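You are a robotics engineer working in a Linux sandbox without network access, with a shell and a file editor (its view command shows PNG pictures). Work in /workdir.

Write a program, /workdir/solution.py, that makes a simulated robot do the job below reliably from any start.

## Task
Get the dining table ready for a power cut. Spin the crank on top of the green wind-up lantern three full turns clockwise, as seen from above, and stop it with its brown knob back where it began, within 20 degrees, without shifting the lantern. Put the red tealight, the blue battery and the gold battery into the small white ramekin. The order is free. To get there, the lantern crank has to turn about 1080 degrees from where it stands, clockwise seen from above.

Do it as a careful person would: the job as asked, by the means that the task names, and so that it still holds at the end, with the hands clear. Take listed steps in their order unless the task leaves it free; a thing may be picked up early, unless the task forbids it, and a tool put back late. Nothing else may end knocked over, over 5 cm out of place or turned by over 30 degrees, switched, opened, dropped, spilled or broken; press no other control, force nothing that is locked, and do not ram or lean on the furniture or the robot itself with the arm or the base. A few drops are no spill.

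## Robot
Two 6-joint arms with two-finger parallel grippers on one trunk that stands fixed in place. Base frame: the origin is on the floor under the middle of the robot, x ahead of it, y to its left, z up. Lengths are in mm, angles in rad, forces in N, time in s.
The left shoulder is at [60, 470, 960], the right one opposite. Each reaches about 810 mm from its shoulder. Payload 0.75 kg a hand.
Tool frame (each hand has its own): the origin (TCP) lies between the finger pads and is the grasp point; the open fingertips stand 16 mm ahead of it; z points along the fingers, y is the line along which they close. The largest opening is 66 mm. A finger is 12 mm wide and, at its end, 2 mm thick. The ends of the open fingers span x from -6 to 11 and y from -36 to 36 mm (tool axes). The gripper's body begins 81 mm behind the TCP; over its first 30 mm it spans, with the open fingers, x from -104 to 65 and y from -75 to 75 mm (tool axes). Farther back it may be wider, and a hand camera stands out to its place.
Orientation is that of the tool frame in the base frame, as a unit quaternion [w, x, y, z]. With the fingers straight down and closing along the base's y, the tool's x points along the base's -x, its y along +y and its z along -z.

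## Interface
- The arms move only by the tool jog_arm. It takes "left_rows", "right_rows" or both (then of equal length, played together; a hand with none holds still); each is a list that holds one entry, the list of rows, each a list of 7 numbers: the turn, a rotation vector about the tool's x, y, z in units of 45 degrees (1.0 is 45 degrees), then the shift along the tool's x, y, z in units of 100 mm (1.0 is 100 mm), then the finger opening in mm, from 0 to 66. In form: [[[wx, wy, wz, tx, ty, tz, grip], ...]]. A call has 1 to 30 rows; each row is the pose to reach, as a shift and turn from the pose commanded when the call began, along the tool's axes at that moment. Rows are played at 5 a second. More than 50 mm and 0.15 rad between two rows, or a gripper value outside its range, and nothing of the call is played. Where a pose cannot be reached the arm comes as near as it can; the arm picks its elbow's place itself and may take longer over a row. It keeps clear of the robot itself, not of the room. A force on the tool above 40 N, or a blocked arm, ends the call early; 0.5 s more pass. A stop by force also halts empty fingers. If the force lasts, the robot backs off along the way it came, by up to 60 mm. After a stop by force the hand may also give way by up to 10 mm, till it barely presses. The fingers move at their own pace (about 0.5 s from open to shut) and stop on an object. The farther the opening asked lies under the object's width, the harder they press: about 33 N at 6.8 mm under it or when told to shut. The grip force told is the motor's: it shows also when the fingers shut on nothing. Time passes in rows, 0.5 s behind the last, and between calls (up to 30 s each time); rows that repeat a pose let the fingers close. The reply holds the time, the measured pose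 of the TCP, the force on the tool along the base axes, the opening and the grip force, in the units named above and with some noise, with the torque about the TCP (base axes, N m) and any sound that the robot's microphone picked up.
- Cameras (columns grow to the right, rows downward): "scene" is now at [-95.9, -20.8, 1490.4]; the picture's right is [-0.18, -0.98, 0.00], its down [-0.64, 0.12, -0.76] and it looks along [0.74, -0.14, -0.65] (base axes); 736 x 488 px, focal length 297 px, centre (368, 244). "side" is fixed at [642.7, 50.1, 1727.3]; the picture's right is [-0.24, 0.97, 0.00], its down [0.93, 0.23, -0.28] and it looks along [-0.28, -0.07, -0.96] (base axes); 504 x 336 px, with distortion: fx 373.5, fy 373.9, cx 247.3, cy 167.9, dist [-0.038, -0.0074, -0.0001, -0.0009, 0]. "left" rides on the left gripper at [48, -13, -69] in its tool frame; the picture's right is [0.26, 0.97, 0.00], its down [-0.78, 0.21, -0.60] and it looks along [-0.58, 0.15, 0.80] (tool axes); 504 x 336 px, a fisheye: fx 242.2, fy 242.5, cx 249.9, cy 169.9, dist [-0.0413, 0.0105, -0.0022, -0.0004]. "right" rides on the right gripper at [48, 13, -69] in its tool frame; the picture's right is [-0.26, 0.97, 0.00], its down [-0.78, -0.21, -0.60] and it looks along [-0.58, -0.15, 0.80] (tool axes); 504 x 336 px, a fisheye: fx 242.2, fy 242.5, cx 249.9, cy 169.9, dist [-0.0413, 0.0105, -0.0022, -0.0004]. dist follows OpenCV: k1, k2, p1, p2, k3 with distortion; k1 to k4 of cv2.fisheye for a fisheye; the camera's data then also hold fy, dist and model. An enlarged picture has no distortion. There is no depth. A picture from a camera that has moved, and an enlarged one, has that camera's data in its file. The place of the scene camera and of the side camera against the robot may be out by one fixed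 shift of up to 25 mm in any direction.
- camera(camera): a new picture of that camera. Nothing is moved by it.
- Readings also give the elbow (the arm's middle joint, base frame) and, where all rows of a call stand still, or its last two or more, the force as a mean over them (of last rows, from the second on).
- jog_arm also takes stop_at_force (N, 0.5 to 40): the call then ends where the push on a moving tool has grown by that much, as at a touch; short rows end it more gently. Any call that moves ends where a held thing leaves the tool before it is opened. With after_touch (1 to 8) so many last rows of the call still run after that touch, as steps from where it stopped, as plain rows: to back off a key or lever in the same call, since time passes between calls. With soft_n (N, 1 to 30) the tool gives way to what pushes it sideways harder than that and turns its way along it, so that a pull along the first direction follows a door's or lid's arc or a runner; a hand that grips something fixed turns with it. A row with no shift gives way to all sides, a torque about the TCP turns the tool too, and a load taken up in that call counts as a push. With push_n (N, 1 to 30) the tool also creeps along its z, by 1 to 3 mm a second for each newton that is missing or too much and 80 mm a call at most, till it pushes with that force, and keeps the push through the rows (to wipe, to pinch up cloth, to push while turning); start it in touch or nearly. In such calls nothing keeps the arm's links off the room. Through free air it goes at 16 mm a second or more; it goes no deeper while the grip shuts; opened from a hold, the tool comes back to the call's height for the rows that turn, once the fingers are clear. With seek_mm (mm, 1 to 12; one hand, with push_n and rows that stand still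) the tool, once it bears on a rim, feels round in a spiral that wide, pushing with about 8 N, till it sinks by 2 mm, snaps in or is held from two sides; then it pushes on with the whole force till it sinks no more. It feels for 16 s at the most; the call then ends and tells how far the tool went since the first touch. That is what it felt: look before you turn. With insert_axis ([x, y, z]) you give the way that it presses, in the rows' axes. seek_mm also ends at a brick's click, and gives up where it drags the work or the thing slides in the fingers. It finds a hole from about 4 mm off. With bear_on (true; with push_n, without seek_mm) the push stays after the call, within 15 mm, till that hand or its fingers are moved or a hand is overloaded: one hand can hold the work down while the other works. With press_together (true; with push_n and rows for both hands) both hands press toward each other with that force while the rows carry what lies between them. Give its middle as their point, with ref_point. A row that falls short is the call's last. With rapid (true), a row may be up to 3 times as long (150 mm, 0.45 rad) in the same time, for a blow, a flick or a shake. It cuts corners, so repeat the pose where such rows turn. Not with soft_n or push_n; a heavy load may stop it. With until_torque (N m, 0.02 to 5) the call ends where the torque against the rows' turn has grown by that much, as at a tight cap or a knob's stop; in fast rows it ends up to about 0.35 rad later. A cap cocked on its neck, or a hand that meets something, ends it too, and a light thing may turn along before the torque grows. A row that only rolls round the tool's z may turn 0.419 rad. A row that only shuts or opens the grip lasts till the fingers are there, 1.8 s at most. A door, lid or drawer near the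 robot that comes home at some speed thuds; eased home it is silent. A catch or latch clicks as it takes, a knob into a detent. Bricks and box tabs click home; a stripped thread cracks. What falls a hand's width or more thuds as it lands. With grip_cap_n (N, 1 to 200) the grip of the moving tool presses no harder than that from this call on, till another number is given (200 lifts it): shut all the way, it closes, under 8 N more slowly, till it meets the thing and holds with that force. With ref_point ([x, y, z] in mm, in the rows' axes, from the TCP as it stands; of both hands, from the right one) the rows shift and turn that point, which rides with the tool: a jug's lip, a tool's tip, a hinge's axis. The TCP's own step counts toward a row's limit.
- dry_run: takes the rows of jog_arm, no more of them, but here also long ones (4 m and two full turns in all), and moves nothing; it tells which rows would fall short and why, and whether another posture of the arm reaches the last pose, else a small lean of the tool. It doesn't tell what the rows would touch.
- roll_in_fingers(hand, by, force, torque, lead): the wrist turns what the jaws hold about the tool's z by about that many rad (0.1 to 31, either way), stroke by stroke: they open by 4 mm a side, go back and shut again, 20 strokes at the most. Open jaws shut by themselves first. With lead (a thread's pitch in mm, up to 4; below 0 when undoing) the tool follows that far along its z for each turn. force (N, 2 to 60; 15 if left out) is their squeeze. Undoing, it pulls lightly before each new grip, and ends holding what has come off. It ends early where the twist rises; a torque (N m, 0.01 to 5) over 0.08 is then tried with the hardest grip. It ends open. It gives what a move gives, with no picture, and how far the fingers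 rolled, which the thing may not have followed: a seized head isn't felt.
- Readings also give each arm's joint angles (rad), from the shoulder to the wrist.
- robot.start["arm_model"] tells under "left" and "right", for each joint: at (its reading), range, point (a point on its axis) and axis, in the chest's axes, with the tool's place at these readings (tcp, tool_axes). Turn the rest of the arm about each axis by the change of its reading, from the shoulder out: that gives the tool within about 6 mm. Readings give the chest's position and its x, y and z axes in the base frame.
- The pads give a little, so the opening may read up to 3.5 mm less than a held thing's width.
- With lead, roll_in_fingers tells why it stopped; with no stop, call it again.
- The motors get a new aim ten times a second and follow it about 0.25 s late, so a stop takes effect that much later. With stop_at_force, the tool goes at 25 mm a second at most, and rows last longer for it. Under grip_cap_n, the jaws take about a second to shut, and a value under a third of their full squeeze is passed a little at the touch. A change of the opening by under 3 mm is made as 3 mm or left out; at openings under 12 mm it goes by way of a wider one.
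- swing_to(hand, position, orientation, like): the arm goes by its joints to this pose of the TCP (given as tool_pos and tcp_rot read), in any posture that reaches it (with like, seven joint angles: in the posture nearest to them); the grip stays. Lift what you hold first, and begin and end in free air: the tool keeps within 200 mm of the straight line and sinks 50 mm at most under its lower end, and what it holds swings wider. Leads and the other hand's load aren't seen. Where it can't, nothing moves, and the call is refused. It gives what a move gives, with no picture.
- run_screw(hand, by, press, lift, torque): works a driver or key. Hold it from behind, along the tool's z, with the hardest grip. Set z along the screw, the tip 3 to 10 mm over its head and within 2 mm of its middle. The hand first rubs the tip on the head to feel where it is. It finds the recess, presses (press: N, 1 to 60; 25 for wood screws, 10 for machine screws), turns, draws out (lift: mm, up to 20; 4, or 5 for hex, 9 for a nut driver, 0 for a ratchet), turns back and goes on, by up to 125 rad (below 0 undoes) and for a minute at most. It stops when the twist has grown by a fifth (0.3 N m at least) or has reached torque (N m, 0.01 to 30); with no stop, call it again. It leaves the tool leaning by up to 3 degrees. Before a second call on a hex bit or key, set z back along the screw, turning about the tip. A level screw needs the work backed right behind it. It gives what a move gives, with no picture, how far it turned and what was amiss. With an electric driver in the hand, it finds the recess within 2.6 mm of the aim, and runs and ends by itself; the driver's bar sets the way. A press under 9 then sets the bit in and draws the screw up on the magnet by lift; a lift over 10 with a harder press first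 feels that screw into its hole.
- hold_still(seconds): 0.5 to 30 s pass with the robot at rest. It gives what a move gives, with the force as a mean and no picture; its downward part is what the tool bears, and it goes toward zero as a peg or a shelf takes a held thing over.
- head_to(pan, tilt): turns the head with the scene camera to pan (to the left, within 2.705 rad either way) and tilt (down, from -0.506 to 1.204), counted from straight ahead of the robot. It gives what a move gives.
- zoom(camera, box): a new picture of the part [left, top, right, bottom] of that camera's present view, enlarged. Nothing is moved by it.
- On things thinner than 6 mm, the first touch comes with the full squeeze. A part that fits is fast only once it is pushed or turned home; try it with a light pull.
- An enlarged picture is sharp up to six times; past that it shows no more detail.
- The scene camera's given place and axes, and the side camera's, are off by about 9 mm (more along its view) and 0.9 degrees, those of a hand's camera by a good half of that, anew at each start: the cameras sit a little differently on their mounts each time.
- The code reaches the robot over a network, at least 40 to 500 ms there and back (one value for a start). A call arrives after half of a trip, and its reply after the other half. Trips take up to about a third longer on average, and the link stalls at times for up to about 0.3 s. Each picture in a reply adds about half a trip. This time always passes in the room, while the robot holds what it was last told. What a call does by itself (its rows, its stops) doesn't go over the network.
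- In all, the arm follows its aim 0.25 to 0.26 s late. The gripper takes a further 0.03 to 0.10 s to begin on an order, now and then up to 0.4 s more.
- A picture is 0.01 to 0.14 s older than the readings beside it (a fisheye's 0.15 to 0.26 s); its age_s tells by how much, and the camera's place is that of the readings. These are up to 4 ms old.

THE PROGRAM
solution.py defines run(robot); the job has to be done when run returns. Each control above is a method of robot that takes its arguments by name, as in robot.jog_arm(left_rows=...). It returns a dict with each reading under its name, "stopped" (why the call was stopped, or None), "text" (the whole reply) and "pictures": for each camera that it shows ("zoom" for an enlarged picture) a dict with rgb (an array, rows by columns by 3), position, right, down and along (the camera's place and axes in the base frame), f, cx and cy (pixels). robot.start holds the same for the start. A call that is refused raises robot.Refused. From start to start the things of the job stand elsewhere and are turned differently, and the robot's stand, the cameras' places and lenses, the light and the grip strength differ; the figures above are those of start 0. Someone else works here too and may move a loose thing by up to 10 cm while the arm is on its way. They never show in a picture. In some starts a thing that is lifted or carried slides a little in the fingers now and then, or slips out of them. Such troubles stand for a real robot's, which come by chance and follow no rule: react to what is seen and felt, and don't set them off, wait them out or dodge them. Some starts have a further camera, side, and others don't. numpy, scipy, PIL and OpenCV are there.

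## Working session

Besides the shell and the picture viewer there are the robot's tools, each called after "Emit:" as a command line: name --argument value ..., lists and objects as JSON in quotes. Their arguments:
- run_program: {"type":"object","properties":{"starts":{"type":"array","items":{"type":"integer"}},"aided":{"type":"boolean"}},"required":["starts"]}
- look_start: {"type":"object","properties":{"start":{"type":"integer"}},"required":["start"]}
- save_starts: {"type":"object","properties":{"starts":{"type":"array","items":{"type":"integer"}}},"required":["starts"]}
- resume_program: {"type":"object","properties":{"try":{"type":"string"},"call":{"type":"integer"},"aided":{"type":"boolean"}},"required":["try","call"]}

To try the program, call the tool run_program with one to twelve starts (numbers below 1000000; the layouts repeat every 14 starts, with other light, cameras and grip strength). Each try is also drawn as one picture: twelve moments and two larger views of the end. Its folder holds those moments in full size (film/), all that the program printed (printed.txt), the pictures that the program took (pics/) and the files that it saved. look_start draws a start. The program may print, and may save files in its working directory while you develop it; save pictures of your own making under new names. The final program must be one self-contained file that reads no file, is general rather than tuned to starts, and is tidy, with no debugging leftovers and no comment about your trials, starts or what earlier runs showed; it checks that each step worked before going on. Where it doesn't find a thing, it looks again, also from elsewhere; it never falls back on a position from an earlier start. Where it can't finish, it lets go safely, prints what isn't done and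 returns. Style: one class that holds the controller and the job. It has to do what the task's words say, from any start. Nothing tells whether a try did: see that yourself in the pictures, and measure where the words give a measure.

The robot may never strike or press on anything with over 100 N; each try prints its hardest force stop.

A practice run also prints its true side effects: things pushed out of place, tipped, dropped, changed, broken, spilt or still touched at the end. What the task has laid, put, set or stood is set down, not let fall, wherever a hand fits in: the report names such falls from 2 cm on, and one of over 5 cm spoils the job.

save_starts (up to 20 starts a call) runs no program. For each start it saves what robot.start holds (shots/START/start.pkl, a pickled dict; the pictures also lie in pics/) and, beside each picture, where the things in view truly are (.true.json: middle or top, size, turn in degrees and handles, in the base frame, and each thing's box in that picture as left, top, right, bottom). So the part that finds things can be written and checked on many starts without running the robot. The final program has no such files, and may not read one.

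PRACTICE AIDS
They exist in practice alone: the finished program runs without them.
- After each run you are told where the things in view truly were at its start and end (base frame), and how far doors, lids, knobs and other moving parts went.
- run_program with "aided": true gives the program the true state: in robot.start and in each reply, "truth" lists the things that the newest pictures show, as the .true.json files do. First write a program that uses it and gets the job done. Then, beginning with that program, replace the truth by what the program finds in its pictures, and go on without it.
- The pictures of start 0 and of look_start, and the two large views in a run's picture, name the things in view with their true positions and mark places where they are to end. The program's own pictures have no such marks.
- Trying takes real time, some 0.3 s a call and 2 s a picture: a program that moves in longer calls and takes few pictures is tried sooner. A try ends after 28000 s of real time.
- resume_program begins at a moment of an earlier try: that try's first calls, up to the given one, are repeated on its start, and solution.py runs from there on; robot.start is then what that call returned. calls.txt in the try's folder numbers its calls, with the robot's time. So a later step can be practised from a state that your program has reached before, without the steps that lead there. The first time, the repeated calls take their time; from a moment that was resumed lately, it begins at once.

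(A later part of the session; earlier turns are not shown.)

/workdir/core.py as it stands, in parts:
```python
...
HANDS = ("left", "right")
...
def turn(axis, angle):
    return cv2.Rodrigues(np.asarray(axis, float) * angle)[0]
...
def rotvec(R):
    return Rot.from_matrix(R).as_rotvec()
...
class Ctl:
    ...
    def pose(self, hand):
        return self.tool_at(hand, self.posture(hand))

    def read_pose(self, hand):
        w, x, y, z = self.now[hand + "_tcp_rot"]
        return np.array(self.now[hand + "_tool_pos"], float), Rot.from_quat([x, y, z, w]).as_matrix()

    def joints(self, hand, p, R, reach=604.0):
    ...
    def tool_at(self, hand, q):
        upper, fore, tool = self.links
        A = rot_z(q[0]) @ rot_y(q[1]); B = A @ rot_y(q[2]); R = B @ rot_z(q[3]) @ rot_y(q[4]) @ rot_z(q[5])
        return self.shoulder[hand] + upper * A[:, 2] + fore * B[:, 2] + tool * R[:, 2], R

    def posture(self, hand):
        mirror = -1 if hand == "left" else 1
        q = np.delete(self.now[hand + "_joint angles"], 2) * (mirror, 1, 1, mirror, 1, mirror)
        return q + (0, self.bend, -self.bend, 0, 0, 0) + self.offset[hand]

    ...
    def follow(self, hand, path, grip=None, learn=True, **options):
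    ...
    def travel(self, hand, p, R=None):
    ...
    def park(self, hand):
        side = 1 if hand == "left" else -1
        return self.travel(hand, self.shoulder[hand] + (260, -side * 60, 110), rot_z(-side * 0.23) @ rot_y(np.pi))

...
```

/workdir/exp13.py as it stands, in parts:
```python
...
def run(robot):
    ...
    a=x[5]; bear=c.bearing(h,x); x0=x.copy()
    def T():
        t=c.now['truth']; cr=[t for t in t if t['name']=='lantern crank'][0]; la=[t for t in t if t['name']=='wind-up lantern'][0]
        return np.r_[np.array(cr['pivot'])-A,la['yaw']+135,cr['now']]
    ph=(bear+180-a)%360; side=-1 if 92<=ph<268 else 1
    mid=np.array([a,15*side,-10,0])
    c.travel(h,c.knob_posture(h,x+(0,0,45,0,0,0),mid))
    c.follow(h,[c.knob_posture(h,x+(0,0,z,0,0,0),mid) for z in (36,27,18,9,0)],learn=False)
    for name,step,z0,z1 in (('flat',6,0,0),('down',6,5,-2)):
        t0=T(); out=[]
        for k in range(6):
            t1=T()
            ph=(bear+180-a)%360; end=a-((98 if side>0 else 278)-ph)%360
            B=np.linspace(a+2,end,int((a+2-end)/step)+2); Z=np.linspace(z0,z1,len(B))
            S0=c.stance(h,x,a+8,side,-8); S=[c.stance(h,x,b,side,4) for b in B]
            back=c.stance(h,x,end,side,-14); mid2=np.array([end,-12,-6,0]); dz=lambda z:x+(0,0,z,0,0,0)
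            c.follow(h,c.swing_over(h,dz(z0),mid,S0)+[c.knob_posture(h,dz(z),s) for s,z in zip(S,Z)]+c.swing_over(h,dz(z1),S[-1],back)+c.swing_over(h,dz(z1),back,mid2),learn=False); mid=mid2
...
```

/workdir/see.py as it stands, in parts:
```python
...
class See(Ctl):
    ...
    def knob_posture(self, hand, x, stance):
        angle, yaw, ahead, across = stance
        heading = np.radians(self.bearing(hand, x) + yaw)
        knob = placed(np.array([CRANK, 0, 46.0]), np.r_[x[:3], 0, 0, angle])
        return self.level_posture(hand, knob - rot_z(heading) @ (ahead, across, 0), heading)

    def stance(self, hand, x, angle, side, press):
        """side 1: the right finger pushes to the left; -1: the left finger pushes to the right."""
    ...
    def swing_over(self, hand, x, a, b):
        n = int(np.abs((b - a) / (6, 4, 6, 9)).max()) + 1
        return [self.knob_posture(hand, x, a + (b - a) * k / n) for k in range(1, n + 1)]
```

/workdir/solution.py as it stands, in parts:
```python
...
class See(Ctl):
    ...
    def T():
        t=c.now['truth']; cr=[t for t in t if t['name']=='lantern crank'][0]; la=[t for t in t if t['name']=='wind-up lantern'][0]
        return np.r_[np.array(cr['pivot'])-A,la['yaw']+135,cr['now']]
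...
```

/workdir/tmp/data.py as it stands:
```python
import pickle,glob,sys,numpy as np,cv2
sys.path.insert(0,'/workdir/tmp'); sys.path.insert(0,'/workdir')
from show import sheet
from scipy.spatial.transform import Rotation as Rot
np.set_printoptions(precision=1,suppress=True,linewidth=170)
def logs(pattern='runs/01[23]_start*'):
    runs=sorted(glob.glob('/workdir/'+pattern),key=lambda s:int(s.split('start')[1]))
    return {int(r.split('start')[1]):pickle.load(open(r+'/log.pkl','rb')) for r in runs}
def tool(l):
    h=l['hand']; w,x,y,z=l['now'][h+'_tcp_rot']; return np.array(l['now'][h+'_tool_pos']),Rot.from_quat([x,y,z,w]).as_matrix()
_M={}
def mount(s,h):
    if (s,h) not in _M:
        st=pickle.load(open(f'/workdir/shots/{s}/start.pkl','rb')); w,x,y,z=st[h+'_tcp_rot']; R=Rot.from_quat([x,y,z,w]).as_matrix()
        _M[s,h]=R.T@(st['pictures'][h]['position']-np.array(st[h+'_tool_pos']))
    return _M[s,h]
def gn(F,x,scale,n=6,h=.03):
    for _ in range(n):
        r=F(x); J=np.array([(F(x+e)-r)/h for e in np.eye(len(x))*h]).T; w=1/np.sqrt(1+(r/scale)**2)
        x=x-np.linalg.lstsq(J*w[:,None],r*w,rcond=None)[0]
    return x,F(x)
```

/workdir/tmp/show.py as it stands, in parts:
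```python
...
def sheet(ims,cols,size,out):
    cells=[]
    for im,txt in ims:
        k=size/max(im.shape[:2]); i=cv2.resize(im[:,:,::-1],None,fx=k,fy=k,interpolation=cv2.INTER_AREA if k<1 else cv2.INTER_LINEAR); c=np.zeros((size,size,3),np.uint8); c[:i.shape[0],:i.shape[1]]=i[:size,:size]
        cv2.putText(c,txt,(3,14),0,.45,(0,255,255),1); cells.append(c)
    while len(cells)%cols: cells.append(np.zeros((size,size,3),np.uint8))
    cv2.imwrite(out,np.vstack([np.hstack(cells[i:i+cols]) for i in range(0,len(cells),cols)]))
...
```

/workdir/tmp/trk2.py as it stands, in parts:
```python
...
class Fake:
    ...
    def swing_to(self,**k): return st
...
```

Emit:
run_program --starts '[0,1,4]' --aided true

```text
start 0: the program ran to its end; ended at 186 s after 47 calls; force stops 0; side effects: none; picture: runs/022_start0/film.png
truly, at the start (base frame, mm): lantern crank middle [586.0, -107.0, 944.0], turned to 0.0 degrees (shut 0.0, open 360.0); tealight middle [647.0, 199.0, 767.0], turned 102.0 degrees; ramekin top [438.0, -85.0, 764.0], turned -135.0 degrees; rechargeable battery middle [531.0, -230.0, 767.0], turned 134.0 degrees; rechargeable battery middle [555.0, 153.0, 767.0], turned 115.0 degrees; ramekin middle [438.0, -85.0, 783.0], turned -135.0 degrees; wind-up lantern middle [608.0, -85.0, 835.0], turned -135.0 degrees
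truly, at the end (base frame, mm): lantern crank middle [625.0, -112.0, 944.0], turned to 2079.1 degrees (shut 0.0, open 360.0); tealight middle [647.0, 199.0, 767.0], turned 102.0 degrees; ramekin top [438.0, -85.0, 764.0], turned -135.0 degrees; rechargeable battery middle [531.0, -230.0, 767.0], turned 134.0 degrees; rechargeable battery middle [555.0, 153.0, 767.0], turned 115.0 degrees; wind-up lantern middle [608.0, -86.0, 835.0], turned -137.0 degrees; tealight middle [700.0, -205.0, 767.0], turned -135.0 degrees; ramekin middle [438.0, -85.0, 783.0], turned -135.0 degrees; wallet flap middle [1002.0, -90.0, 780.0], turned to -0.0 degrees (shut 0.0, open 175.0); wallet middle [1002.0, -90.0, 766.0], turned -131.0 degrees
truly, parts that move: lantern crank turns from 0 (shut) to 360 (open) degrees: 0 at the start, 0 to 2079.1 on the way, 2079.1 at the end; wallet flap turns from 0 (shut) to 175 (open) degrees: -0 at the start, -0 to -0 on the way, -0 at the end; salt mill top turns from 0 (shut) to 360 (open) degrees: 0 at the start, 0 to 0 on the way, 0 at the end
right [ 0.  -0.   0.2  2.3  1.7  0.4] [ 597.   -74.2  906.3    0.     0.  -133.5]
flat [ 0. -1.  0. -1.] [(2,0,0,0),(-7,0,0,0),(1,0,0,0),(-8,0,0,-1),(1,0,0,0),(-11,0,-1,0)]
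down [ 0.  0.  0. -1.] [(0,0,0,0),(-9,0,0,0),(1,0,0,0),(-7,0,0,-1),(2,0,0,0),(-7,0,0,0)]

start 1: the program ran to its end; ended at 160 s after 49 calls; force stops 0; side effects: none; picture: runs/022_start1/film.png
truly, at the start (base frame, mm): lantern crank middle [586.0, -36.0, 944.0], turned to 0.0 degrees (shut 0.0, open 360.0); tealight middle [648.0, 117.0, 767.0], turned 156.0 degrees; ramekin top [438.0, -14.0, 764.0], turned -135.0 degrees; rechargeable battery middle [534.0, -118.0, 767.0], turned -74.0 degrees; rechargeable battery middle [424.0, 67.0, 767.0], turned 54.0 degrees; ramekin middle [438.0, -14.0, 783.0], turned -135.0 degrees; wind-up lantern middle [608.0, -14.0, 835.0], turned -135.0 degrees
truly, at the end (base frame, mm): lantern crank middle [596.0, -43.0, 944.0], turned to -22.0 degrees (shut 0.0, open 360.0); tealight middle [648.0, 117.0, 767.0], turned 156.0 degrees; ramekin top [438.0, -14.0, 764.0], turned -135.0 degrees; rechargeable battery middle [534.0, -118.0, 767.0], turned -74.0 degrees; rechargeable battery middle [424.0, 67.0, 767.0], turned 54.0 degrees; wind-up lantern middle [608.0, -14.0, 835.0], turned -135.0 degrees; ramekin middle [438.0, -14.0, 783.0], turned -135.0 degrees; tealight middle [700.0, -134.0, 767.0], turned -135.0 degrees
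truly, parts that move: lantern crank turns from 0 (shut) to 360 (open) degrees: 0 at the start, -22 to 28.2 on the way, -22 at the end
right [ 0.   0.5 -0.5  0.5  0.9 -0.2] [ 602.9  -10.8  904.     0.     0.  -134. ]
STOP None ["right hand out of reach, approached as far as the arm can: row 4 (row 4: the arm can't take that pose from this posture; short by 11.0 mm and 0.105 rad)"]
STOP None ["right hand out of reach, approached as far as the arm can: row 1 (row 1: the arm can't take that pose from this posture; short by 14.0 mm and 0.105 rad)"]
STOP None ["right hand out of reach, approached as far as the arm can: row 15 (row 15: the arm can't take that pose from this posture; short by 18.0 mm and 0.105 rad)"]
STOP None ["right hand out of reach, approached as far as the arm can: row 1 (row 1: the arm can't take that pose from this posture; short by 16.0 mm and 0.087 rad)"]
STOP None ['right hand out of reach, approached as far as the arm can: row 6 (row 6: joint 6 at its end (1 is at the shoulder); short by 3.0 mm and 0.105 rad)']
flat [0. 0. 0. 0.] [(-104,0,0,0),(-284,0,0,0),(-104,0,0,0),(-284,0,0,0),(-112,0,0,0),(-306,0,0,0)]
STOP None ['right hand out of reach, approached as far as the arm can: row 6 (row 6: joint 6 at its end (1 is at the shoulder); short by 3.0 mm and 0.105 rad)']
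STOP None ['right hand out of reach, approached as far as the arm can: row 6 (row 6: joint 6 at its end (1 is at the shoulder); short by 3.0 mm and 0.105 rad)']
STOP None ['right hand out of reach, approached as far as the arm can: row 6 (row 6: joint 6 at its end (1 is at the shoulder); short by 3.0 mm and 0.105 rad)']
down [0. 0. 0. 0.] [(-126,0,0,0),(-306,0,0,0),(-126,0,0,0),(-306,0,0,0),(-126,0,0,0),(-306,0,0,0)]

start 4: the program crashed; ended at 111 s after 36 calls; force stops 0; side effects: lantern was pushed out of place; lantern crank is still touched; picture: runs/022_start4/film.png
truly, at the start (base frame, mm): lantern crank middle [622.0, -1.0, 944.0], turned to 0.0 degrees (shut 0.0, open 360.0); tealight middle [552.0, 134.0, 767.0], turned 58.0 degrees; ramekin top [474.0, 21.0, 764.0], turned -135.0 degrees; rechargeable battery middle [538.0, -98.0, 767.0], turned -96.0 degrees; rechargeable battery middle [595.0, 263.0, 767.0], turned 80.0 degrees; ramekin middle [474.0, 21.0, 783.0], turned -135.0 degrees; wind-up lantern middle [643.0, 21.0, 835.0], turned -135.0 degrees
truly, at the end (base frame, mm): lantern crank middle [653.0, -14.0, 944.0], turned to 458.0 degrees (shut 0.0, open 360.0); tealight middle [552.0, 134.0, 767.0], turned 58.0 degrees; ramekin top [474.0, 21.0, 764.0], turned -135.0 degrees; rechargeable battery middle [538.0, -98.0, 767.0], turned -96.0 degrees; rechargeable battery middle [595.0, 263.0, 767.0], turned 80.0 degrees; wind-up lantern middle [668.0, -41.0, 835.0], turned -143.0 degrees; tealight middle [735.0, -99.0, 767.0], turned -135.0 degrees; ramekin middle [474.0, 21.0, 783.0], turned -135.0 degrees
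truly, parts that move: lantern crank turns from 0 (shut) to 360 (open) degrees: 0 at the start, 0 to 492.9 on the way, 458 at the end; wallet flap turns from 0 (shut) to 175 (open) degrees: -0 at the start, -0 to -0 on the way, -0 at the end; salt mill top turns from 0 (shut) to 360 (open) degrees: 0 at the start, 0 to 0 on the way, 0 at the end
left [-0.   0.1  0.3  1.4  1.2  0.1] [ 641.6   27.8  906.9    0.     0.  -135.3]
STOP None ["left hand out of reach, approached as far as the arm can: row 24 (row 24: the arm can't take that pose from this posture; short by 12.0 mm and 0.105 rad)"]
STOP None ['left hand out of reach, approached as far as the arm can: row 6 (row 6: joint 6 at its end (1 is at the shoulder); short by 3.0 mm and 0.105 rad)']
flat [ 25. -62.   1.  -8.] [(-7,0,0,0),(11,0,0,0),(-109,0,0,0),(-267,0,0,0),(-45,26,-30,-4),(-254,-1,-32,-4)]
Traceback (most recent call last):
  File "solution.py", line 482, in run
    c.follow(h,c.swing_over(h,dz(z0),mid,S0)+[c.knob_posture(h,dz(z),s) for s,z in zip(S,Z)]+c.swing_over(h,dz(z1),S[-1],back)+c.swing_over(h,dz(z1),back,mid2),learn=False); mid=mid2
    ~~~~~~~~^^^^^^^^^^^^^^^^^^^^^^^^^^^^^^^^^^^^^^^^^^^^^^^^^^^^^^^^^^^^^^^^^^^^^^^^^^^^^^^^^^^^^^^^^^^^^^^^^^^^^^^^^^^^^^^^^^^^^^^^^^^^^^^^^^^^^^^^^^^^^^^^^^^^^^^^^^^^^^^^
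  File "solution.py", line 108, in follow
    for q in [q for q in path[:-1] if abs(q[4]) > 0.04] + path[-1:]:
                                          ~^^^
TypeError: 'NoneType' object is not subscriptable
```

```bash
cd /workdir && cat > exp14.py <<'E'
def run(robot):
    np.set_printoptions(precision=1,suppress=True,linewidth=170)
    c=See(robot); h='right'
    for k in HANDS: c.park(k)
    q=np.array([0.5,0.75,1.2,np.pi/2,0.2,np.pi/2]); c.travel(h,q)
    e=[]
    qc=c.joints(h,*c.aim[h]); print(np.degrees(qc), np.degrees(c.posture(h)), 1e3*rotvec(c.pose(h)[1].T@c.read_pose(h)[1]))
    def rows(qs):
        p0,R0=c.aim[h]; out=[]
        for q in qs:
            p,R=c.tool_at(h,q); out.append([*(rotvec(R0.T@R)/(np.pi/4)).tolist(),*(R0.T@(p-p0)/100).tolist(),64.])
        return out
    def at(v,d1=0): 
        r=qc.copy(); r[4]=v; r[1]+=d1; return r
    def ok(qs):
        r=robot.dry_run(right_rows=[rows(qs)]); return r['text']
    t=ok([at(v) for v in (.1,0,-.1,-.2,-.3)]); print(t)
    good=ok([at(v) for v in (.15,.1,.2,.3,.3)]); print(good)
    def f(qs):
        t=ok(qs); return 'X' if 'short' in t and t!=good else '.'
    ds=np.arange(-20,21)*1e-3
    print('row at d     ',''.join(f([at(v) for v in (.1,d,-.1,-.2,-.3)]) for d in ds))
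    print('mid at d     ',''.join(f([at(v) for v in (.1,.05+d,-.05+d,-.15,-.25)]) for d in ds))
    print('row at d,flip',''.join(f([at(.1),at(d*3,.03),at(-.1,.04),at(-.2,.04),at(-.3,.04)]) for d in ds))
    print('mid at d,flip',''.join(f([at(.1),at(.05+2*d),at(-.05+2*d,.04),at(-.15,.04),at(-.25,.04)]) for d in ds))
    t0=c.now['time_s']
    def swing(q):
        p,R=c.tool_at(h,q); x,y,z,w=Rot.from_matrix(R).as_quat(); like=np.insert(q-(0,c.bend,-c.bend,0,0,0),2,0)
        t=robot.hold_still(seconds=.5)['time_s']
        c.now=robot.swing_to(hand=h,position=p.tolist(),orientation=[w,x,y,z],like=like.tolist()); c.aim[h]=(p,R)
        print('swing',round(c.now['time_s']-t,2),1e3*(c.posture(h)-q))
    print(1e3*(c.posture(h)-qc))
    for v in (.1,-.1,-.6,.6): swing(at(v))
    c.follow(h,[at(.6)+(0,-.1,0,0,0,0)]); qc=c.joints(h,*c.aim[h]); print(1e3*(c.posture(h)-qc))
    for v in (.1,-.1): swing(at(v))
E
cat core.py see.py exp14.py > solution.py && python3 -m py_compile solution.py
```

```text
(no output)
```

Emit:
run_program --starts '[1]' --aided true

```text
start 1: the program ran to its end; ended at 44 s after 184 calls; force stops 0; side effects: none; picture: runs/023_start1/film.png
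truly, at the start (base frame, mm): lantern crank middle [586.0, -36.0, 944.0], turned to 0.0 degrees (shut 0.0, open 360.0); tealight middle [648.0, 117.0, 767.0], turned 156.0 degrees; ramekin top [438.0, -14.0, 764.0], turned -135.0 degrees; rechargeable battery middle [534.0, -118.0, 767.0], turned -74.0 degrees; rechargeable battery middle [424.0, 67.0, 767.0], turned 54.0 degrees; ramekin middle [438.0, -14.0, 783.0], turned -135.0 degrees; wind-up lantern middle [608.0, -14.0, 835.0], turned -135.0 degrees
truly, at the end (base frame, mm): lantern crank middle [586.0, -36.0, 944.0], turned to 0.0 degrees (shut 0.0, open 360.0); tealight middle [648.0, 117.0, 767.0], turned 156.0 degrees; ramekin top [438.0, -14.0, 764.0], turned -135.0 degrees; rechargeable battery middle [534.0, -118.0, 767.0], turned -74.0 degrees; rechargeable battery middle [424.0, 67.0, 767.0], turned 54.0 degrees; wind-up lantern middle [608.0, -14.0, 835.0], turned -135.0 degrees; tealight middle [700.0, -134.0, 767.0], turned -135.0 degrees; ramekin middle [438.0, -14.0, 783.0], turned -135.0 degrees; lunch bag flap middle [982.0, -423.0, 997.0], turned to -0.0 degrees (shut 0.0, open 140.0); lunch bag strap middle [990.0, -430.0, 1051.0], turned to -8.0 degrees (shut 0.0, open 90.0)
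truly, parts that move: lantern crank turns from 0 (shut) to 360 (open) degrees: 0 at the start, 0 to 0 on the way, 0 at the end; wallet flap turns from 0 (shut) to 175 (open) degrees: -0 at the start, -0 to -0 on the way, -0 at the end; lunch bag flap turns from 0 (shut) to 140 (open) degrees: -0 at the start, -0 to -0 on the way, -0 at the end; lunch bag strap turns from 0 (shut) to 90 (open) degrees: -8 at the start, -8 to -8 on the way, -8 at the end
[28.8 42.7 67.9 90.2 11.1 90.2] [28.6 42.9 69.  90.  11.4 89.7] [ 0.4 -1.  -1. ]
every row is in reach
every row is in reach
row at d      .........................................
mid at d      .........................................
row at d,flip .........................................
mid at d,flip .........................................
[-3.5  3.9 19.1 -3.3  5.  -8.8]
swing 0.9 [ -1.5   9.9   8.1  43.7  10.  -45.8]
swing 1.0 [ -1.5  10.9   8.1 -33.3   9.   34.2]
swing 1.3 [ 0.5 10.9 10.1  1.7  5.   1.2]
swing 2.1 [ 0.5 10.9 10.1 -0.3 -7.  -5.8]
[-2.  48.3 15.1  0.2 -3.  -0.8]
swing 1.4 [ -2.   46.3  11.1  19.2  10.  -19.8]
swing 1.0 [ -2.   45.3   9.1 -55.8  11.   58.2]
```

```bash
cd /workdir && python3 - <<'E'
s=open('exp13.py').read()
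i=s.index("    for name,step")
s=s[:i]+'''    end=a-100
    B=np.linspace(a+2,end,int((a+2-end)/6)+2)
    S0=c.stance(h,x,a+8,side,-8); S=[c.stance(h,x,b,side,4) for b in B]
    path=c.swing_over(h,x,mid,S0)+[c.knob_posture(h,x,s) for s in S]
    class Dry:
        def jog_arm(self,right_rows):
            self.rows=right_rows; return dict(c.now,stopped=None,text='')
    aim=c.aim[h]; way=c.way[h].copy(); c.robot=Dry(); c.follow(h,path,learn=False); rows=c.robot.rows[0]; c.robot=robot; c.aim[h]=aim
    def show(rows):
        for r in rows[:9]:
            p=aim[0]+aim[1]@np.array(r[3:6])*100; R=aim[1]@turn(np.array(r[:3])*np.pi/4,1); q=c.joints(h,p,R)
            if q[3]<0: q[3]+=np.pi; q[4]*=-1; q[5]+=np.pi
            print(np.round(q*1e3).astype(int),end=' ')
        print()
    print(np.round(c.joints(h,*aim)*1e3), np.round((c.posture(h)-c.offset[h])*1e3)); show(rows)
    print(robot.dry_run(right_rows=[rows])['text'])
    pickle.dump((aim,rows),open('rows.pkl','wb'))
    r=robot.jog_arm(right_rows=[rows[:9]]); print(r['text'])
'''
open('exp14.py','w').write(s)
E
cat core.py see.py exp14.py > solution.py && python3 -m py_compile solution.py
```

```text
(no output)
```

Emit:
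run_program --starts '[1]' --aided true

```text
start 1: the program ran to its end; ended at 44 s after 26 calls; force stops 0; side effects: none; picture: runs/024_start1/film.png
truly, at the start (base frame, mm): lantern crank middle [586.0, -36.0, 944.0], turned to 0.0 degrees (shut 0.0, open 360.0); tealight middle [648.0, 117.0, 767.0], turned 156.0 degrees; ramekin top [438.0, -14.0, 764.0], turned -135.0 degrees; rechargeable battery middle [534.0, -118.0, 767.0], turned -74.0 degrees; rechargeable battery middle [424.0, 67.0, 767.0], turned 54.0 degrees; ramekin middle [438.0, -14.0, 783.0], turned -135.0 degrees; wind-up lantern middle [608.0, -14.0, 835.0], turned -135.0 degrees
truly, at the end (base frame, mm): lantern crank middle [586.0, -36.0, 944.0], turned to 0.0 degrees (shut 0.0, open 360.0); tealight middle [648.0, 117.0, 767.0], turned 156.0 degrees; ramekin top [438.0, -14.0, 764.0], turned -135.0 degrees; rechargeable battery middle [534.0, -118.0, 767.0], turned -74.0 degrees; rechargeable battery middle [424.0, 67.0, 767.0], turned 54.0 degrees; wind-up lantern middle [608.0, -14.0, 835.0], turned -135.0 degrees; ramekin middle [438.0, -14.0, 783.0], turned -135.0 degrees; tealight middle [700.0, -134.0, 767.0], turned -135.0 degrees
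truly, parts that move: lantern crank turns from 0 (shut) to 360 (open) degrees: 0 at the start, 0 to 0 on the way, 0 at the end
right [ 0.   0.4 -0.4  0.7  1.  -0.3] [ 602.8  -11.6  905.3    0.     0.  -134.1]
[ 596.  805. 1220. 1555.  311. 1412.] [ 593.  812. 1219. 1555.  312. 1408.]
[ 626  757 1223 1555  233 1457] [ 656  757 1203 1555  157 1494] [ 714  751 1213 2166   16  952] [ 771  755 1204 1555 -131 1633] [ 815  815 1182 1555 -260 1693] [ 857  843 1148 1555 -391 1749] [ 898  883 1099 1555 -524 1798] [ 935  936 1032 1555 -659 1838] [ 970 1003  942 1555 -795 1864] 
right hand would fall short: row 4 (row 4: the arm can't take that pose from this posture; short by 11.0 mm and 0.105 rad; another posture of the arm reaches the last pose)
time_s: 43.6
left_tool_pos: [320.0, 411.1, 1071.8]
left_tcp_rot: [0.005, 0.113, 0.994, 0.001]
left_contact_force: [3.4, -0.9, 0.2]
left_wrist_torque: [0.01, 0.02, 0.03]
left_width: 65.9
left_gripper_force: 0.1
left_joint angles: [0.225, -0.312, 0.0, 1.859, -0.003, 1.587, -0.003]
left_elbow: [25.0, 478.0, 1264.1]
right_tool_pos: [567.4, -30.1, 961.2]
right_tcp_rot: [-0.187, 0.785, 0.308, 0.503]
right_contact_force: [11.1, 10.1, -12.0]
right_wrist_torque: [0.14, 0.01, 0.4]
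right_width: 65.9
right_gripper_force: 0.1
right_joint angles: [0.709, 0.602, 0.0, 1.408, 1.78, 0.021, 1.333]
right_elbow: [225.9, -327.1, 1173.0]
right hand out of reach, approached as far as the arm can: row 4 (row 4: the arm can't take that pose from this posture; short by 10.0 mm and 0.105 rad)
right joints allow a turn about the tool's z of: [2.967, -5.411]
chest position: [-0.1, -0.1, 959.9]
chest axes: [[1.0, 0.0, 0.0], [0.0, 1.0, 0.0], [0.0, 0.0, 1.0]]
head pan, tilt: [0.0, 0.852]
```

```bash
cd /workdir && cat tmp/obs.py tmp/obj.py tmp/show.py; python3 - <<'E'
import sys; sys.path.insert(0,'tmp')
from data import *
L=logs()
for l in L[2]: print({k:(v if k not in('pic','now','truth') else (v['rgb'].shape if k=='pic' else '')) for k,v in l.items()})
E
```

```text
import sys; sys.path.insert(0,'/workdir/tmp')
from data import *
exec(open('/workdir/core.py').read()+open('/workdir/see.py').read())
L=logs(); G,OFF=pickle.load(open('/workdir/tmp/fing.pkl','rb'))
st=pickle.load(open('/workdir/shots/0/start.pkl','rb'))
class C(See):
    def __init__(s):
        model=st['arm_model']; s.shoulder={h:np.add(model[h]['point'][1],st['chest position']) for h in HANDS}
        m=model['right']; pts=np.array(m['point']+[m['tcp']]); s.links=np.linalg.norm(np.diff(pts[[1,3,5,7]],axis=0),axis=1); s.log=[{}]
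c=C()
def prep(s,l):
    p,R=tool(l); h=l['hand']; pic=dict(l['pic']); p=pic['position']-R@mount(s,h); pic['position']=pic['position']+R@OFF[s,h]
    pic['hidden']=fill(pic,[p+finger(l['now'][h+'_width'],k,62)@R.T for k in(1,-1)],6); return pic,p,R
if __name__=='__main__':
  obs=[]
  for s in L:
    A=np.array([t for t in L[s][0]['T'] if t['name']=='lantern crank'][0]['pivot']); xl=None
    for l in L[s][::-1]:
        if l['tag']=='cap_z' and l['s']<100:
            pic,p,R=prep(s,l); x,m=c.fit_lantern(pic,np.r_[A,0,0,-135.],45,30); C0=A; kind='lantern'
        elif l['tag']=='ramekin_z':
            pic,p,R=prep(s,l); C0=np.r_[l['thing']['centre'][:2],804.]; RIM=lathe((43.2,0)); kind='ramekin'
            r,g,b=np.moveaxis(np.log(cv2.GaussianBlur(pic['rgb'].astype(np.float32),(0,0),1.)+8),2,0); sc=np.ascontiguousarray(np.clip(b-r,-.55,0)*2+.5*b)
            x=align(pic,colour_of('ramekin',pic)[0],[RIM],np.r_[C0,0,0,0],30); x,m=fit(pic,[(RIM,sc)],x,(15,15,15,3,3,1),(20,10,5,3))
        elif l['tag']=='thing_z' and l['thing']['name']=='tealight' and s!=6:
            pic,p,R=prep(s,l); C0=np.array(l['thing']['centre']); W=lathe((18,7)); mk,sc=colour_of('red tealight',pic); kind='tealight'
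            x=align(pic,mk,[W],np.r_[C0,0,0,0],30); x,m=fit(pic,[(W,sc)],x,(15,15,15,3,3,1),(20,10,5,3))
        else: continue
        obs.append(dict(s=s,h=l['hand'],kind=kind,x=x,C=C0,p=p,R=R,m=m[:,0].min(),q=c.joints(l['hand'],p,R)))
  pickle.dump(obs,open('/workdir/tmp/obs.pkl','wb'))
  print([round(o['m'],2) for o in obs if o['kind']=='ramekin'])
import sys; sys.path.insert(0,'tmp')
from data import *
from vis import *
L=logs(); G,OFF=pickle.load(open('tmp/fing.pkl','rb'))
def finger(w,s,H=60):
    x0,x1,a,b,c,d,t=G[:7]
    return np.array([(x,s*y,16-h) for h in (0,H) for x in (x0-a*h,x1+b*h) for y in (w/2+c*h,w/2+t+d*h)])
def prep(s,l):
    p,R=tool(l); h=l['hand']; pic=dict(l['pic']); p=pic['position']-R@mount(s,h); pic['position']=pic['position']+R@OFF[s,h]
    polys=[silhouette(pic,p+finger(l['now'][h+'_width'],k)@R.T) for k in(1,-1)]
    return pic,p,R,(lambda at:np.all([outside(q,at)>7 for q in polys],0))
def blob(mask):
    n,lab,st,c=cv2.connectedComponentsWithStats(cv2.morphologyEx(mask.astype(np.uint8),cv2.MORPH_OPEN,np.ones((5,5),np.uint8)))
    if n<2: return None
    k=1+np.argmax(st[1:,4]/(1+np.linalg.norm(c[1:]-252,axis=1)/100)); return np.argwhere(lab==k)[:,::-1].astype(float)
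WAX=lathe((18,7)); SLEEVE=lathe((7.15,-18),(7.15,18))[:,[2,0,1]]; RIM=lathe((42.5,0))
if __name__=='__main__':
  ims=[]; out={}
  for s in L:
    for l in L[s]:
        if l['tag'] not in('thing_z','ramekin_z'): continue
        t=l['thing']; name='ramekin' if t['name']=='ramekin' else 'red tealight' if t['name']=='tealight' else 'gold battery' if l['hand']=='left' else 'blue battery'
        pic,p,R,keep=prep(s,l); mask,score=colour_of(name,pic['rgb']); px=blob(mask)
        if px is None or len(px)<1500: continue
        C=np.array(t['centre'],float)
        if name=='ramekin':
            C[2]=804; P=on_plane(pic,px,790); x0=[*np.median(P,0)[:2],804,0,0,0]; M=RIM; spans=(40,20,10,5,3)
        elif name=='red tealight':
            P=on_plane(pic,px,774); x0=[*P.mean(0)[:2],767,0,0,0]; M=WAX; spans=(16,8,4,3)
        else:
            P=on_plane(pic,px,767); v=np.linalg.svd(P[::9]-P.mean(0),full_matrices=False)[2][0]; x0=[*P.mean(0),0,0,np.degrees(np.arctan2(v[1],v[0]))]; M=SLEEVE; spans=(16,8,4,3)
        x,q=fit(pic,score,lambda x:placed(M,x),x0,np.array([20,20,20,3,3,20]),spans,keep)
        if np.linalg.norm(x[:3]-C)>40: continue
        out.setdefault((name,s,l['hand']),[]).append((l['s'],R.T@(x[:3]-C),x,q,C,t['yaw'],pic['position']))
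        im=pic['rgb'].copy(); cv2.polylines(im,[(silhouette(pic,placed(M,x))*16).astype(np.int32)],True,(0,255,0),1,cv2.LINE_AA,4); ims.append((im,f"{s} {q:.2f}",name,l['s']))
  for k in sorted(out): print(k[0][:4],k[1],k[2][0],' | '.join(f"{e} t{x[3]:.0f},{x[4]:.0f} q{q:.2f}" for s_,e,x,q,*_ in out[k]))
  sheet([i[:2] for i in ims if i[2]=='ramekin'][:24],6,290,'tmp/a.png')
import pickle,sys,cv2,numpy as np
def sheet(ims,cols,size,out):
    cells=[]
    for im,txt in ims:
        k=size/max(im.shape[:2]); i=cv2.resize(im[:,:,::-1],None,fx=k,fy=k,interpolation=cv2.INTER_AREA if k<1 else cv2.INTER_LINEAR); c=np.zeros((size,size,3),np.uint8); c[:i.shape[0],:i.shape[1]]=i[:size,:size]
        cv2.putText(c,txt,(3,14),0,.45,(0,255,255),1); cells.append(c)
    while len(cells)%cols: cells.append(np.zeros((size,size,3),np.uint8))
    cv2.imwrite(out,np.vstack([np.hstack(cells[i:i+cols]) for i in range(0,len(cells),cols)]))
if __name__=='__main__':
    log=pickle.load(open(f'runs/{sys.argv[1]}/log.pkl','rb'))
    sheet([(l['pic']['rgb'],f"{i} {l['tag']} {l.get('s','')} f{l['pic']['f']:.0f}") for i,l in enumerate(log) if l['tag'] not in('scene','wide','lantern','ramekin')],6,290,'tmp/a.png')
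{'tag': 'scene', 'pic': (488, 736, 3), 'now': '', 'truth': '', 'T': [{'name': 'lantern crank', 'centre': [586.0, -36.0, 944.0], 'handles': [[580.0, -42.0, 955.0]], 'moves': 'turns', 'axis': [0.0, 0.0, -1.0], 'pivot': [608.0, -14.0, 910.0], 'now': 0.0, 'shut_open': [0.0, 360.0]}, {'name': 'tealight', 'centre': [650.0, 275.0, 767.0], 'size': [38.0, 38.0, 15.0], 'yaw': 149.0, 'tilt': 0, 'foot_top_z': [760.0, 775.0]}, {'name': 'rechargeable battery', 'centre': [617.0, -240.0, 767.0], 'size': [50.0, 15.0, 15.0], 'yaw': 154.0, 'tilt': 0, 'foot_top_z': [760.0, 775.0]}, {'name': 'rechargeable battery', 'centre': [545.0, 81.0, 767.0], 'size': [50.0, 15.0, 15.0], 'yaw': -158.0, 'tilt': 0, 'foot_top_z': [760.0, 775.0]}, {'name': 'ramekin', 'centre': [438.0, -14.0, 783.0], 'size': [86.0, 84.0, 45.0], 'yaw': -135.0, 'tilt': 0, 'foot_top_z': [760.0, 805.0]}, {'name': 'wind-up lantern', 'centre': [608.0, -14.0, 835.0], 'size': [123.0, 123.0, 150.0], 'yaw': -135.0, 'tilt': 0, 'foot_top_z': [760.0, 910.0]}, {'name': 'wind-up lantern', 'centre': [608.0, -14.0, 835.0]}]}
{'tag': 'wide', 'pic': (488, 736, 3), 'now': '', 'truth': ''}
{'tag': 'lantern', 'pic': (488, 736, 3), 'now': '', 'truth': ''}
{'tag': 'ramekin', 'pic': (488, 736, 3), 'now': '', 'truth': ''}
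{'tag': 'thing_z', 'pic': (504, 504, 3), 'now': '', 'truth': '', 'hand': 'left', 'thing': {'name': 'tealight', 'centre': [650.0, 275.0, 767.0], 'size': [38.0, 38.0, 15.0], 'yaw': 149.0, 'tilt': 0, 'foot_top_z': [760.0, 775.0]}, 's': 95, 'err': array([-0.4,  1.6, -3.3])}
{'tag': 'thing_z', 'pic': (504, 504, 3), 'now': '', 'truth': '', 'hand': 'left', 'thing': {'name': 'tealight', 'centre': [650.0, 275.0, 767.0], 'size': [38.0, 38.0, 15.0], 'yaw': 149.0, 'tilt': 0, 'foot_top_z': [760.0, 775.0]}, 's': 60, 'err': array([ 1.5, -0.2, -1. ])}
{'tag': 'thing_z', 'pic': (504, 504, 3), 'now': '', 'truth': '', 'hand': 'left', 'thing': {'name': 'tealight', 'centre': [650.0, 275.0, 767.0], 'size': [38.0, 38.0, 15.0], 'yaw': 149.0, 'tilt': 0, 'foot_top_z': [760.0, 775.0]}, 's': 38, 'err': array([ 3.7,  1.1, -0.1])}
{'tag': 'tips_z', 'pic': (504, 504, 3), 'now': '', 'truth': '', 'hand': 'left', 'thing': {'name': 'tealight', 'centre': [650.0, 275.0, 767.0], 'size': [38.0, 38.0, 15.0], 'yaw': 149.0, 'tilt': 0, 'foot_top_z': [760.0, 775.0]}}
{'tag': 'thing_z', 'pic': (504, 504, 3), 'now': '', 'truth': '', 'hand': 'left', 'thing': {'name': 'rechargeable battery', 'centre': [545.0, 81.0, 767.0], 'size': [50.0, 15.0, 15.0], 'yaw': -158.0, 'tilt': 0, 'foot_top_z': [760.0, 775.0]}, 's': 95, 'err': array([0. , 0.3, 2. ])}
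{'tag': 'thing_z', 'pic': (504, 504, 3), 'now': '', 'truth': '', 'hand': 'left', 'thing': {'name': 'rechargeable battery', 'centre': [545.0, 81.0, 767.0], 'size': [50.0, 15.0, 15.0], 'yaw': -158.0, 'tilt': 0, 'foot_top_z': [760.0, 775.0]}, 's': 60, 'err': array([-0.9, -0.8,  0.6])}
{'tag': 'thing_z', 'pic': (504, 504, 3), 'now': '', 'truth': '', 'hand': 'left', 'thing': {'name': 'rechargeable battery', 'centre': [545.0, 81.0, 767.0], 'size': [50.0, 15.0, 15.0], 'yaw': -158.0, 'tilt': 0, 'foot_top_z': [760.0, 775.0]}, 's': 38, 'err': array([-0.9, -0.7, -0.3])}
{'tag': 'tips_z', 'pic': (504, 504, 3), 'now': '', 'truth': '', 'hand': 'left', 'thing': {'name': 'rechargeable battery', 'centre': [545.0, 81.0, 767.0], 'size': [50.0, 15.0, 15.0], 'yaw': -158.0, 'tilt': 0, 'foot_top_z': [760.0, 775.0]}}
{'tag': 'ramekin_z', 'pic': (504, 504, 3), 'now': '', 'truth': '', 'hand': 'left', 'thing': {'name': 'ramekin', 'centre': [438.0, -14.0, 783.0], 'size': [86.0, 84.0, 45.0], 'yaw': -135.0, 'tilt': 0, 'foot_top_z': [760.0, 805.0]}, 's': 85}
{'tag': 'ramekin_z', 'pic': (504, 504, 3), 'now': '', 'truth': '', 'hand': 'left', 'thing': {'name': 'ramekin', 'centre': [438.0, -14.0, 783.0], 'size': [86.0, 84.0, 45.0], 'yaw': -135.0, 'tilt': 0, 'foot_top_z': [760.0, 805.0]}, 's': 45}
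{'tag': 'thing_z', 'pic': (504, 504, 3), 'now': '', 'truth': '', 'hand': 'right', 'thing': {'name': 'rechargeable battery', 'centre': [617.0, -240.0, 767.0], 'size': [50.0, 15.0, 15.0], 'yaw': 154.0, 'tilt': 0, 'foot_top_z': [760.0, 775.0]}, 's': 95, 'err': array([ 2.7,  1.5, -0. ])}
{'tag': 'thing_z', 'pic': (504, 504, 3), 'now': '', 'truth': '', 'hand': 'right', 'thing': {'name': 'rechargeable battery', 'centre': [617.0, -240.0, 767.0], 'size': [50.0, 15.0, 15.0], 'yaw': 154.0, 'tilt': 0, 'foot_top_z': [760.0, 775.0]}, 's': 60, 'err': array([0.1, 2.4, 0.4])}
{'tag': 'thing_z', 'pic': (504, 504, 3), 'now': '', 'truth': '', 'hand': 'right', 'thing': {'name': 'rechargeable battery', 'centre': [617.0, -240.0, 767.0], 'size': [50.0, 15.0, 15.0], 'yaw': 154.0, 'tilt': 0, 'foot_top_z': [760.0, 775.0]}, 's': 38, 'err': array([0.2, 0.4, 0.9])}
{'tag': 'tips_z', 'pic': (504, 504, 3), 'now': '', 'truth': '', 'hand': 'right', 'thing': {'name': 'rechargeable battery', 'centre': [617.0, -240.0, 767.0], 'size': [50.0, 15.0, 15.0], 'yaw': 154.0, 'tilt': 0, 'foot_top_z': [760.0, 775.0]}}
{'tag': 'ramekin_z', 'pic': (504, 504, 3), 'now': '', 'truth': '', 'hand': 'right', 'thing': {'name': 'ramekin', 'centre': [438.0, -14.0, 783.0], 'size': [86.0, 84.0, 45.0], 'yaw': -135.0, 'tilt': 0, 'foot_top_z': [760.0, 805.0]}, 's': 85}
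{'tag': 'ramekin_z', 'pic': (504, 504, 3), 'now': '', 'truth': '', 'hand': 'right', 'thing': {'name': 'ramekin', 'centre': [438.0, -14.0, 783.0], 'size': [86.0, 84.0, 45.0], 'yaw': -135.0, 'tilt': 0, 'foot_top_z': [760.0, 805.0]}, 's': 45}
{'tag': 'fish', 'pic': (336, 504, 3), 'now': '', 'truth': '', 'hand': 'right', 'thing': {'name': 'lantern crank', 'centre': [586.0, -36.0, 944.0], 'handles': [[580.0, -42.0, 955.0]], 'moves': 'turns', 'axis': [0.0, 0.0, -1.0], 'pivot': [608.0, -14.0, 910.0], 'now': 0.0, 'shut_open': [0.0, 360.0]}}
{'tag': 'knob_z', 'pic': (504, 504, 3), 'now': '', 'truth': '', 'hand': 'right', 'thing': {'name': 'lantern crank', 'centre': [586.0, -36.0, 944.0], 'handles': [[580.0, -42.0, 955.0]], 'moves': 'turns', 'axis': [0.0, 0.0, -1.0], 'pivot': [608.0, -14.0, 910.0], 'now': 0.0, 'shut_open': [0.0, 360.0]}, 's': 110}
{'tag': 'cap_z', 'pic': (504, 504, 3), 'now': '', 'truth': '', 'hand': 'right', 'thing': {'name': 'lantern crank', 'centre': [586.0, -36.0, 944.0], 'handles': [[580.0, -42.0, 955.0]], 'moves': 'turns', 'axis': [0.0, 0.0, -1.0], 'pivot': [608.0, -14.0, 910.0], 'now': 0.0, 'shut_open': [0.0, 360.0]}, 's': 110}
{'tag': 'knob_z', 'pic': (504, 504, 3), 'now': '', 'truth': '', 'hand': 'right', 'thing': {'name': 'lantern crank', 'centre': [586.0, -36.0, 944.0], 'handles': [[580.0, -42.0, 955.0]], 'moves': 'turns', 'axis': [0.0, 0.0, -1.0], 'pivot': [608.0, -14.0, 910.0], 'now': 0.0, 'shut_open': [0.0, 360.0]}, 's': 75}
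{'tag': 'cap_z', 'pic': (504, 504, 3), 'now': '', 'truth': '', 'hand': 'right', 'thing': {'name': 'lantern crank', 'centre': [586.0, -36.0, 944.0], 'handles': [[580.0, -42.0, 955.0]], 'moves': 'turns', 'axis': [0.0, 0.0, -1.0], 'pivot': [608.0, -14.0, 910.0], 'now': 0.0, 'shut_open': [0.0, 360.0]}, 's': 75}
{'tag': 'knob_z', 'pic': (504, 504, 3), 'now': '', 'truth': '', 'hand': 'right', 'thing': {'name': 'lantern crank', 'centre': [586.0, -36.0, 944.0], 'handles': [[580.0, -42.0, 955.0]], 'moves': 'turns', 'axis': [0.0, 0.0, -1.0], 'pivot': [608.0, -14.0, 910.0], 'now': 0.0, 'shut_open': [0.0, 360.0]}, 's': 45}
{'tag': 'cap_z', 'pic': (504, 504, 3), 'now': '', 'truth': '', 'hand': 'right', 'thing': {'name': 'lantern crank', 'centre': [586.0, -36.0, 944.0], 'handles': [[580.0, -42.0, 955.0]], 'moves': 'turns', 'axis': [0.0, 0.0, -1.0], 'pivot': [608.0, -14.0, 910.0], 'now': 0.0, 'shut_open': [0.0, 360.0]}, 's': 45}
{'tag': 'fish', 'pic': (336, 504, 3), 'now': '', 'truth': '', 'hand': 'right', 'thing': {'name': 'lantern crank', 'centre': [586.0, -36.0, 944.0], 'handles': [[580.0, -42.0, 955.0]], 'moves': 'turns', 'axis': [0.0, 0.0, -1.0], 'pivot': [608.0, -14.0, 910.0], 'now': 0.0, 'shut_open': [0.0, 360.0]}}
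```

```bash
cd /workdir && python3 - <<'E'
exec(open('tmp/obs.py').read().split("if __name__")[0])
ims=[]
for s in L:
    for l in L[s]:
        if l['tag']=='thing_z' and l['thing']['name']!='tealight' and l['s']==38: ims.append((l['pic']['rgb'],f"{s} {l['hand']}"))
sheet(ims[:18],6,250,'tmp/a.png')
sheet([(L[s][1]['pic']['rgb'],str(s)) for s in L],4,440,'tmp/b.png')
im=cv2.imread('tmp/b.png'); cv2.imwrite('tmp/b.png',np.vstack([im[i*440:i*440+292] for i in range(3)]))
E
```

```text
(no output)
```

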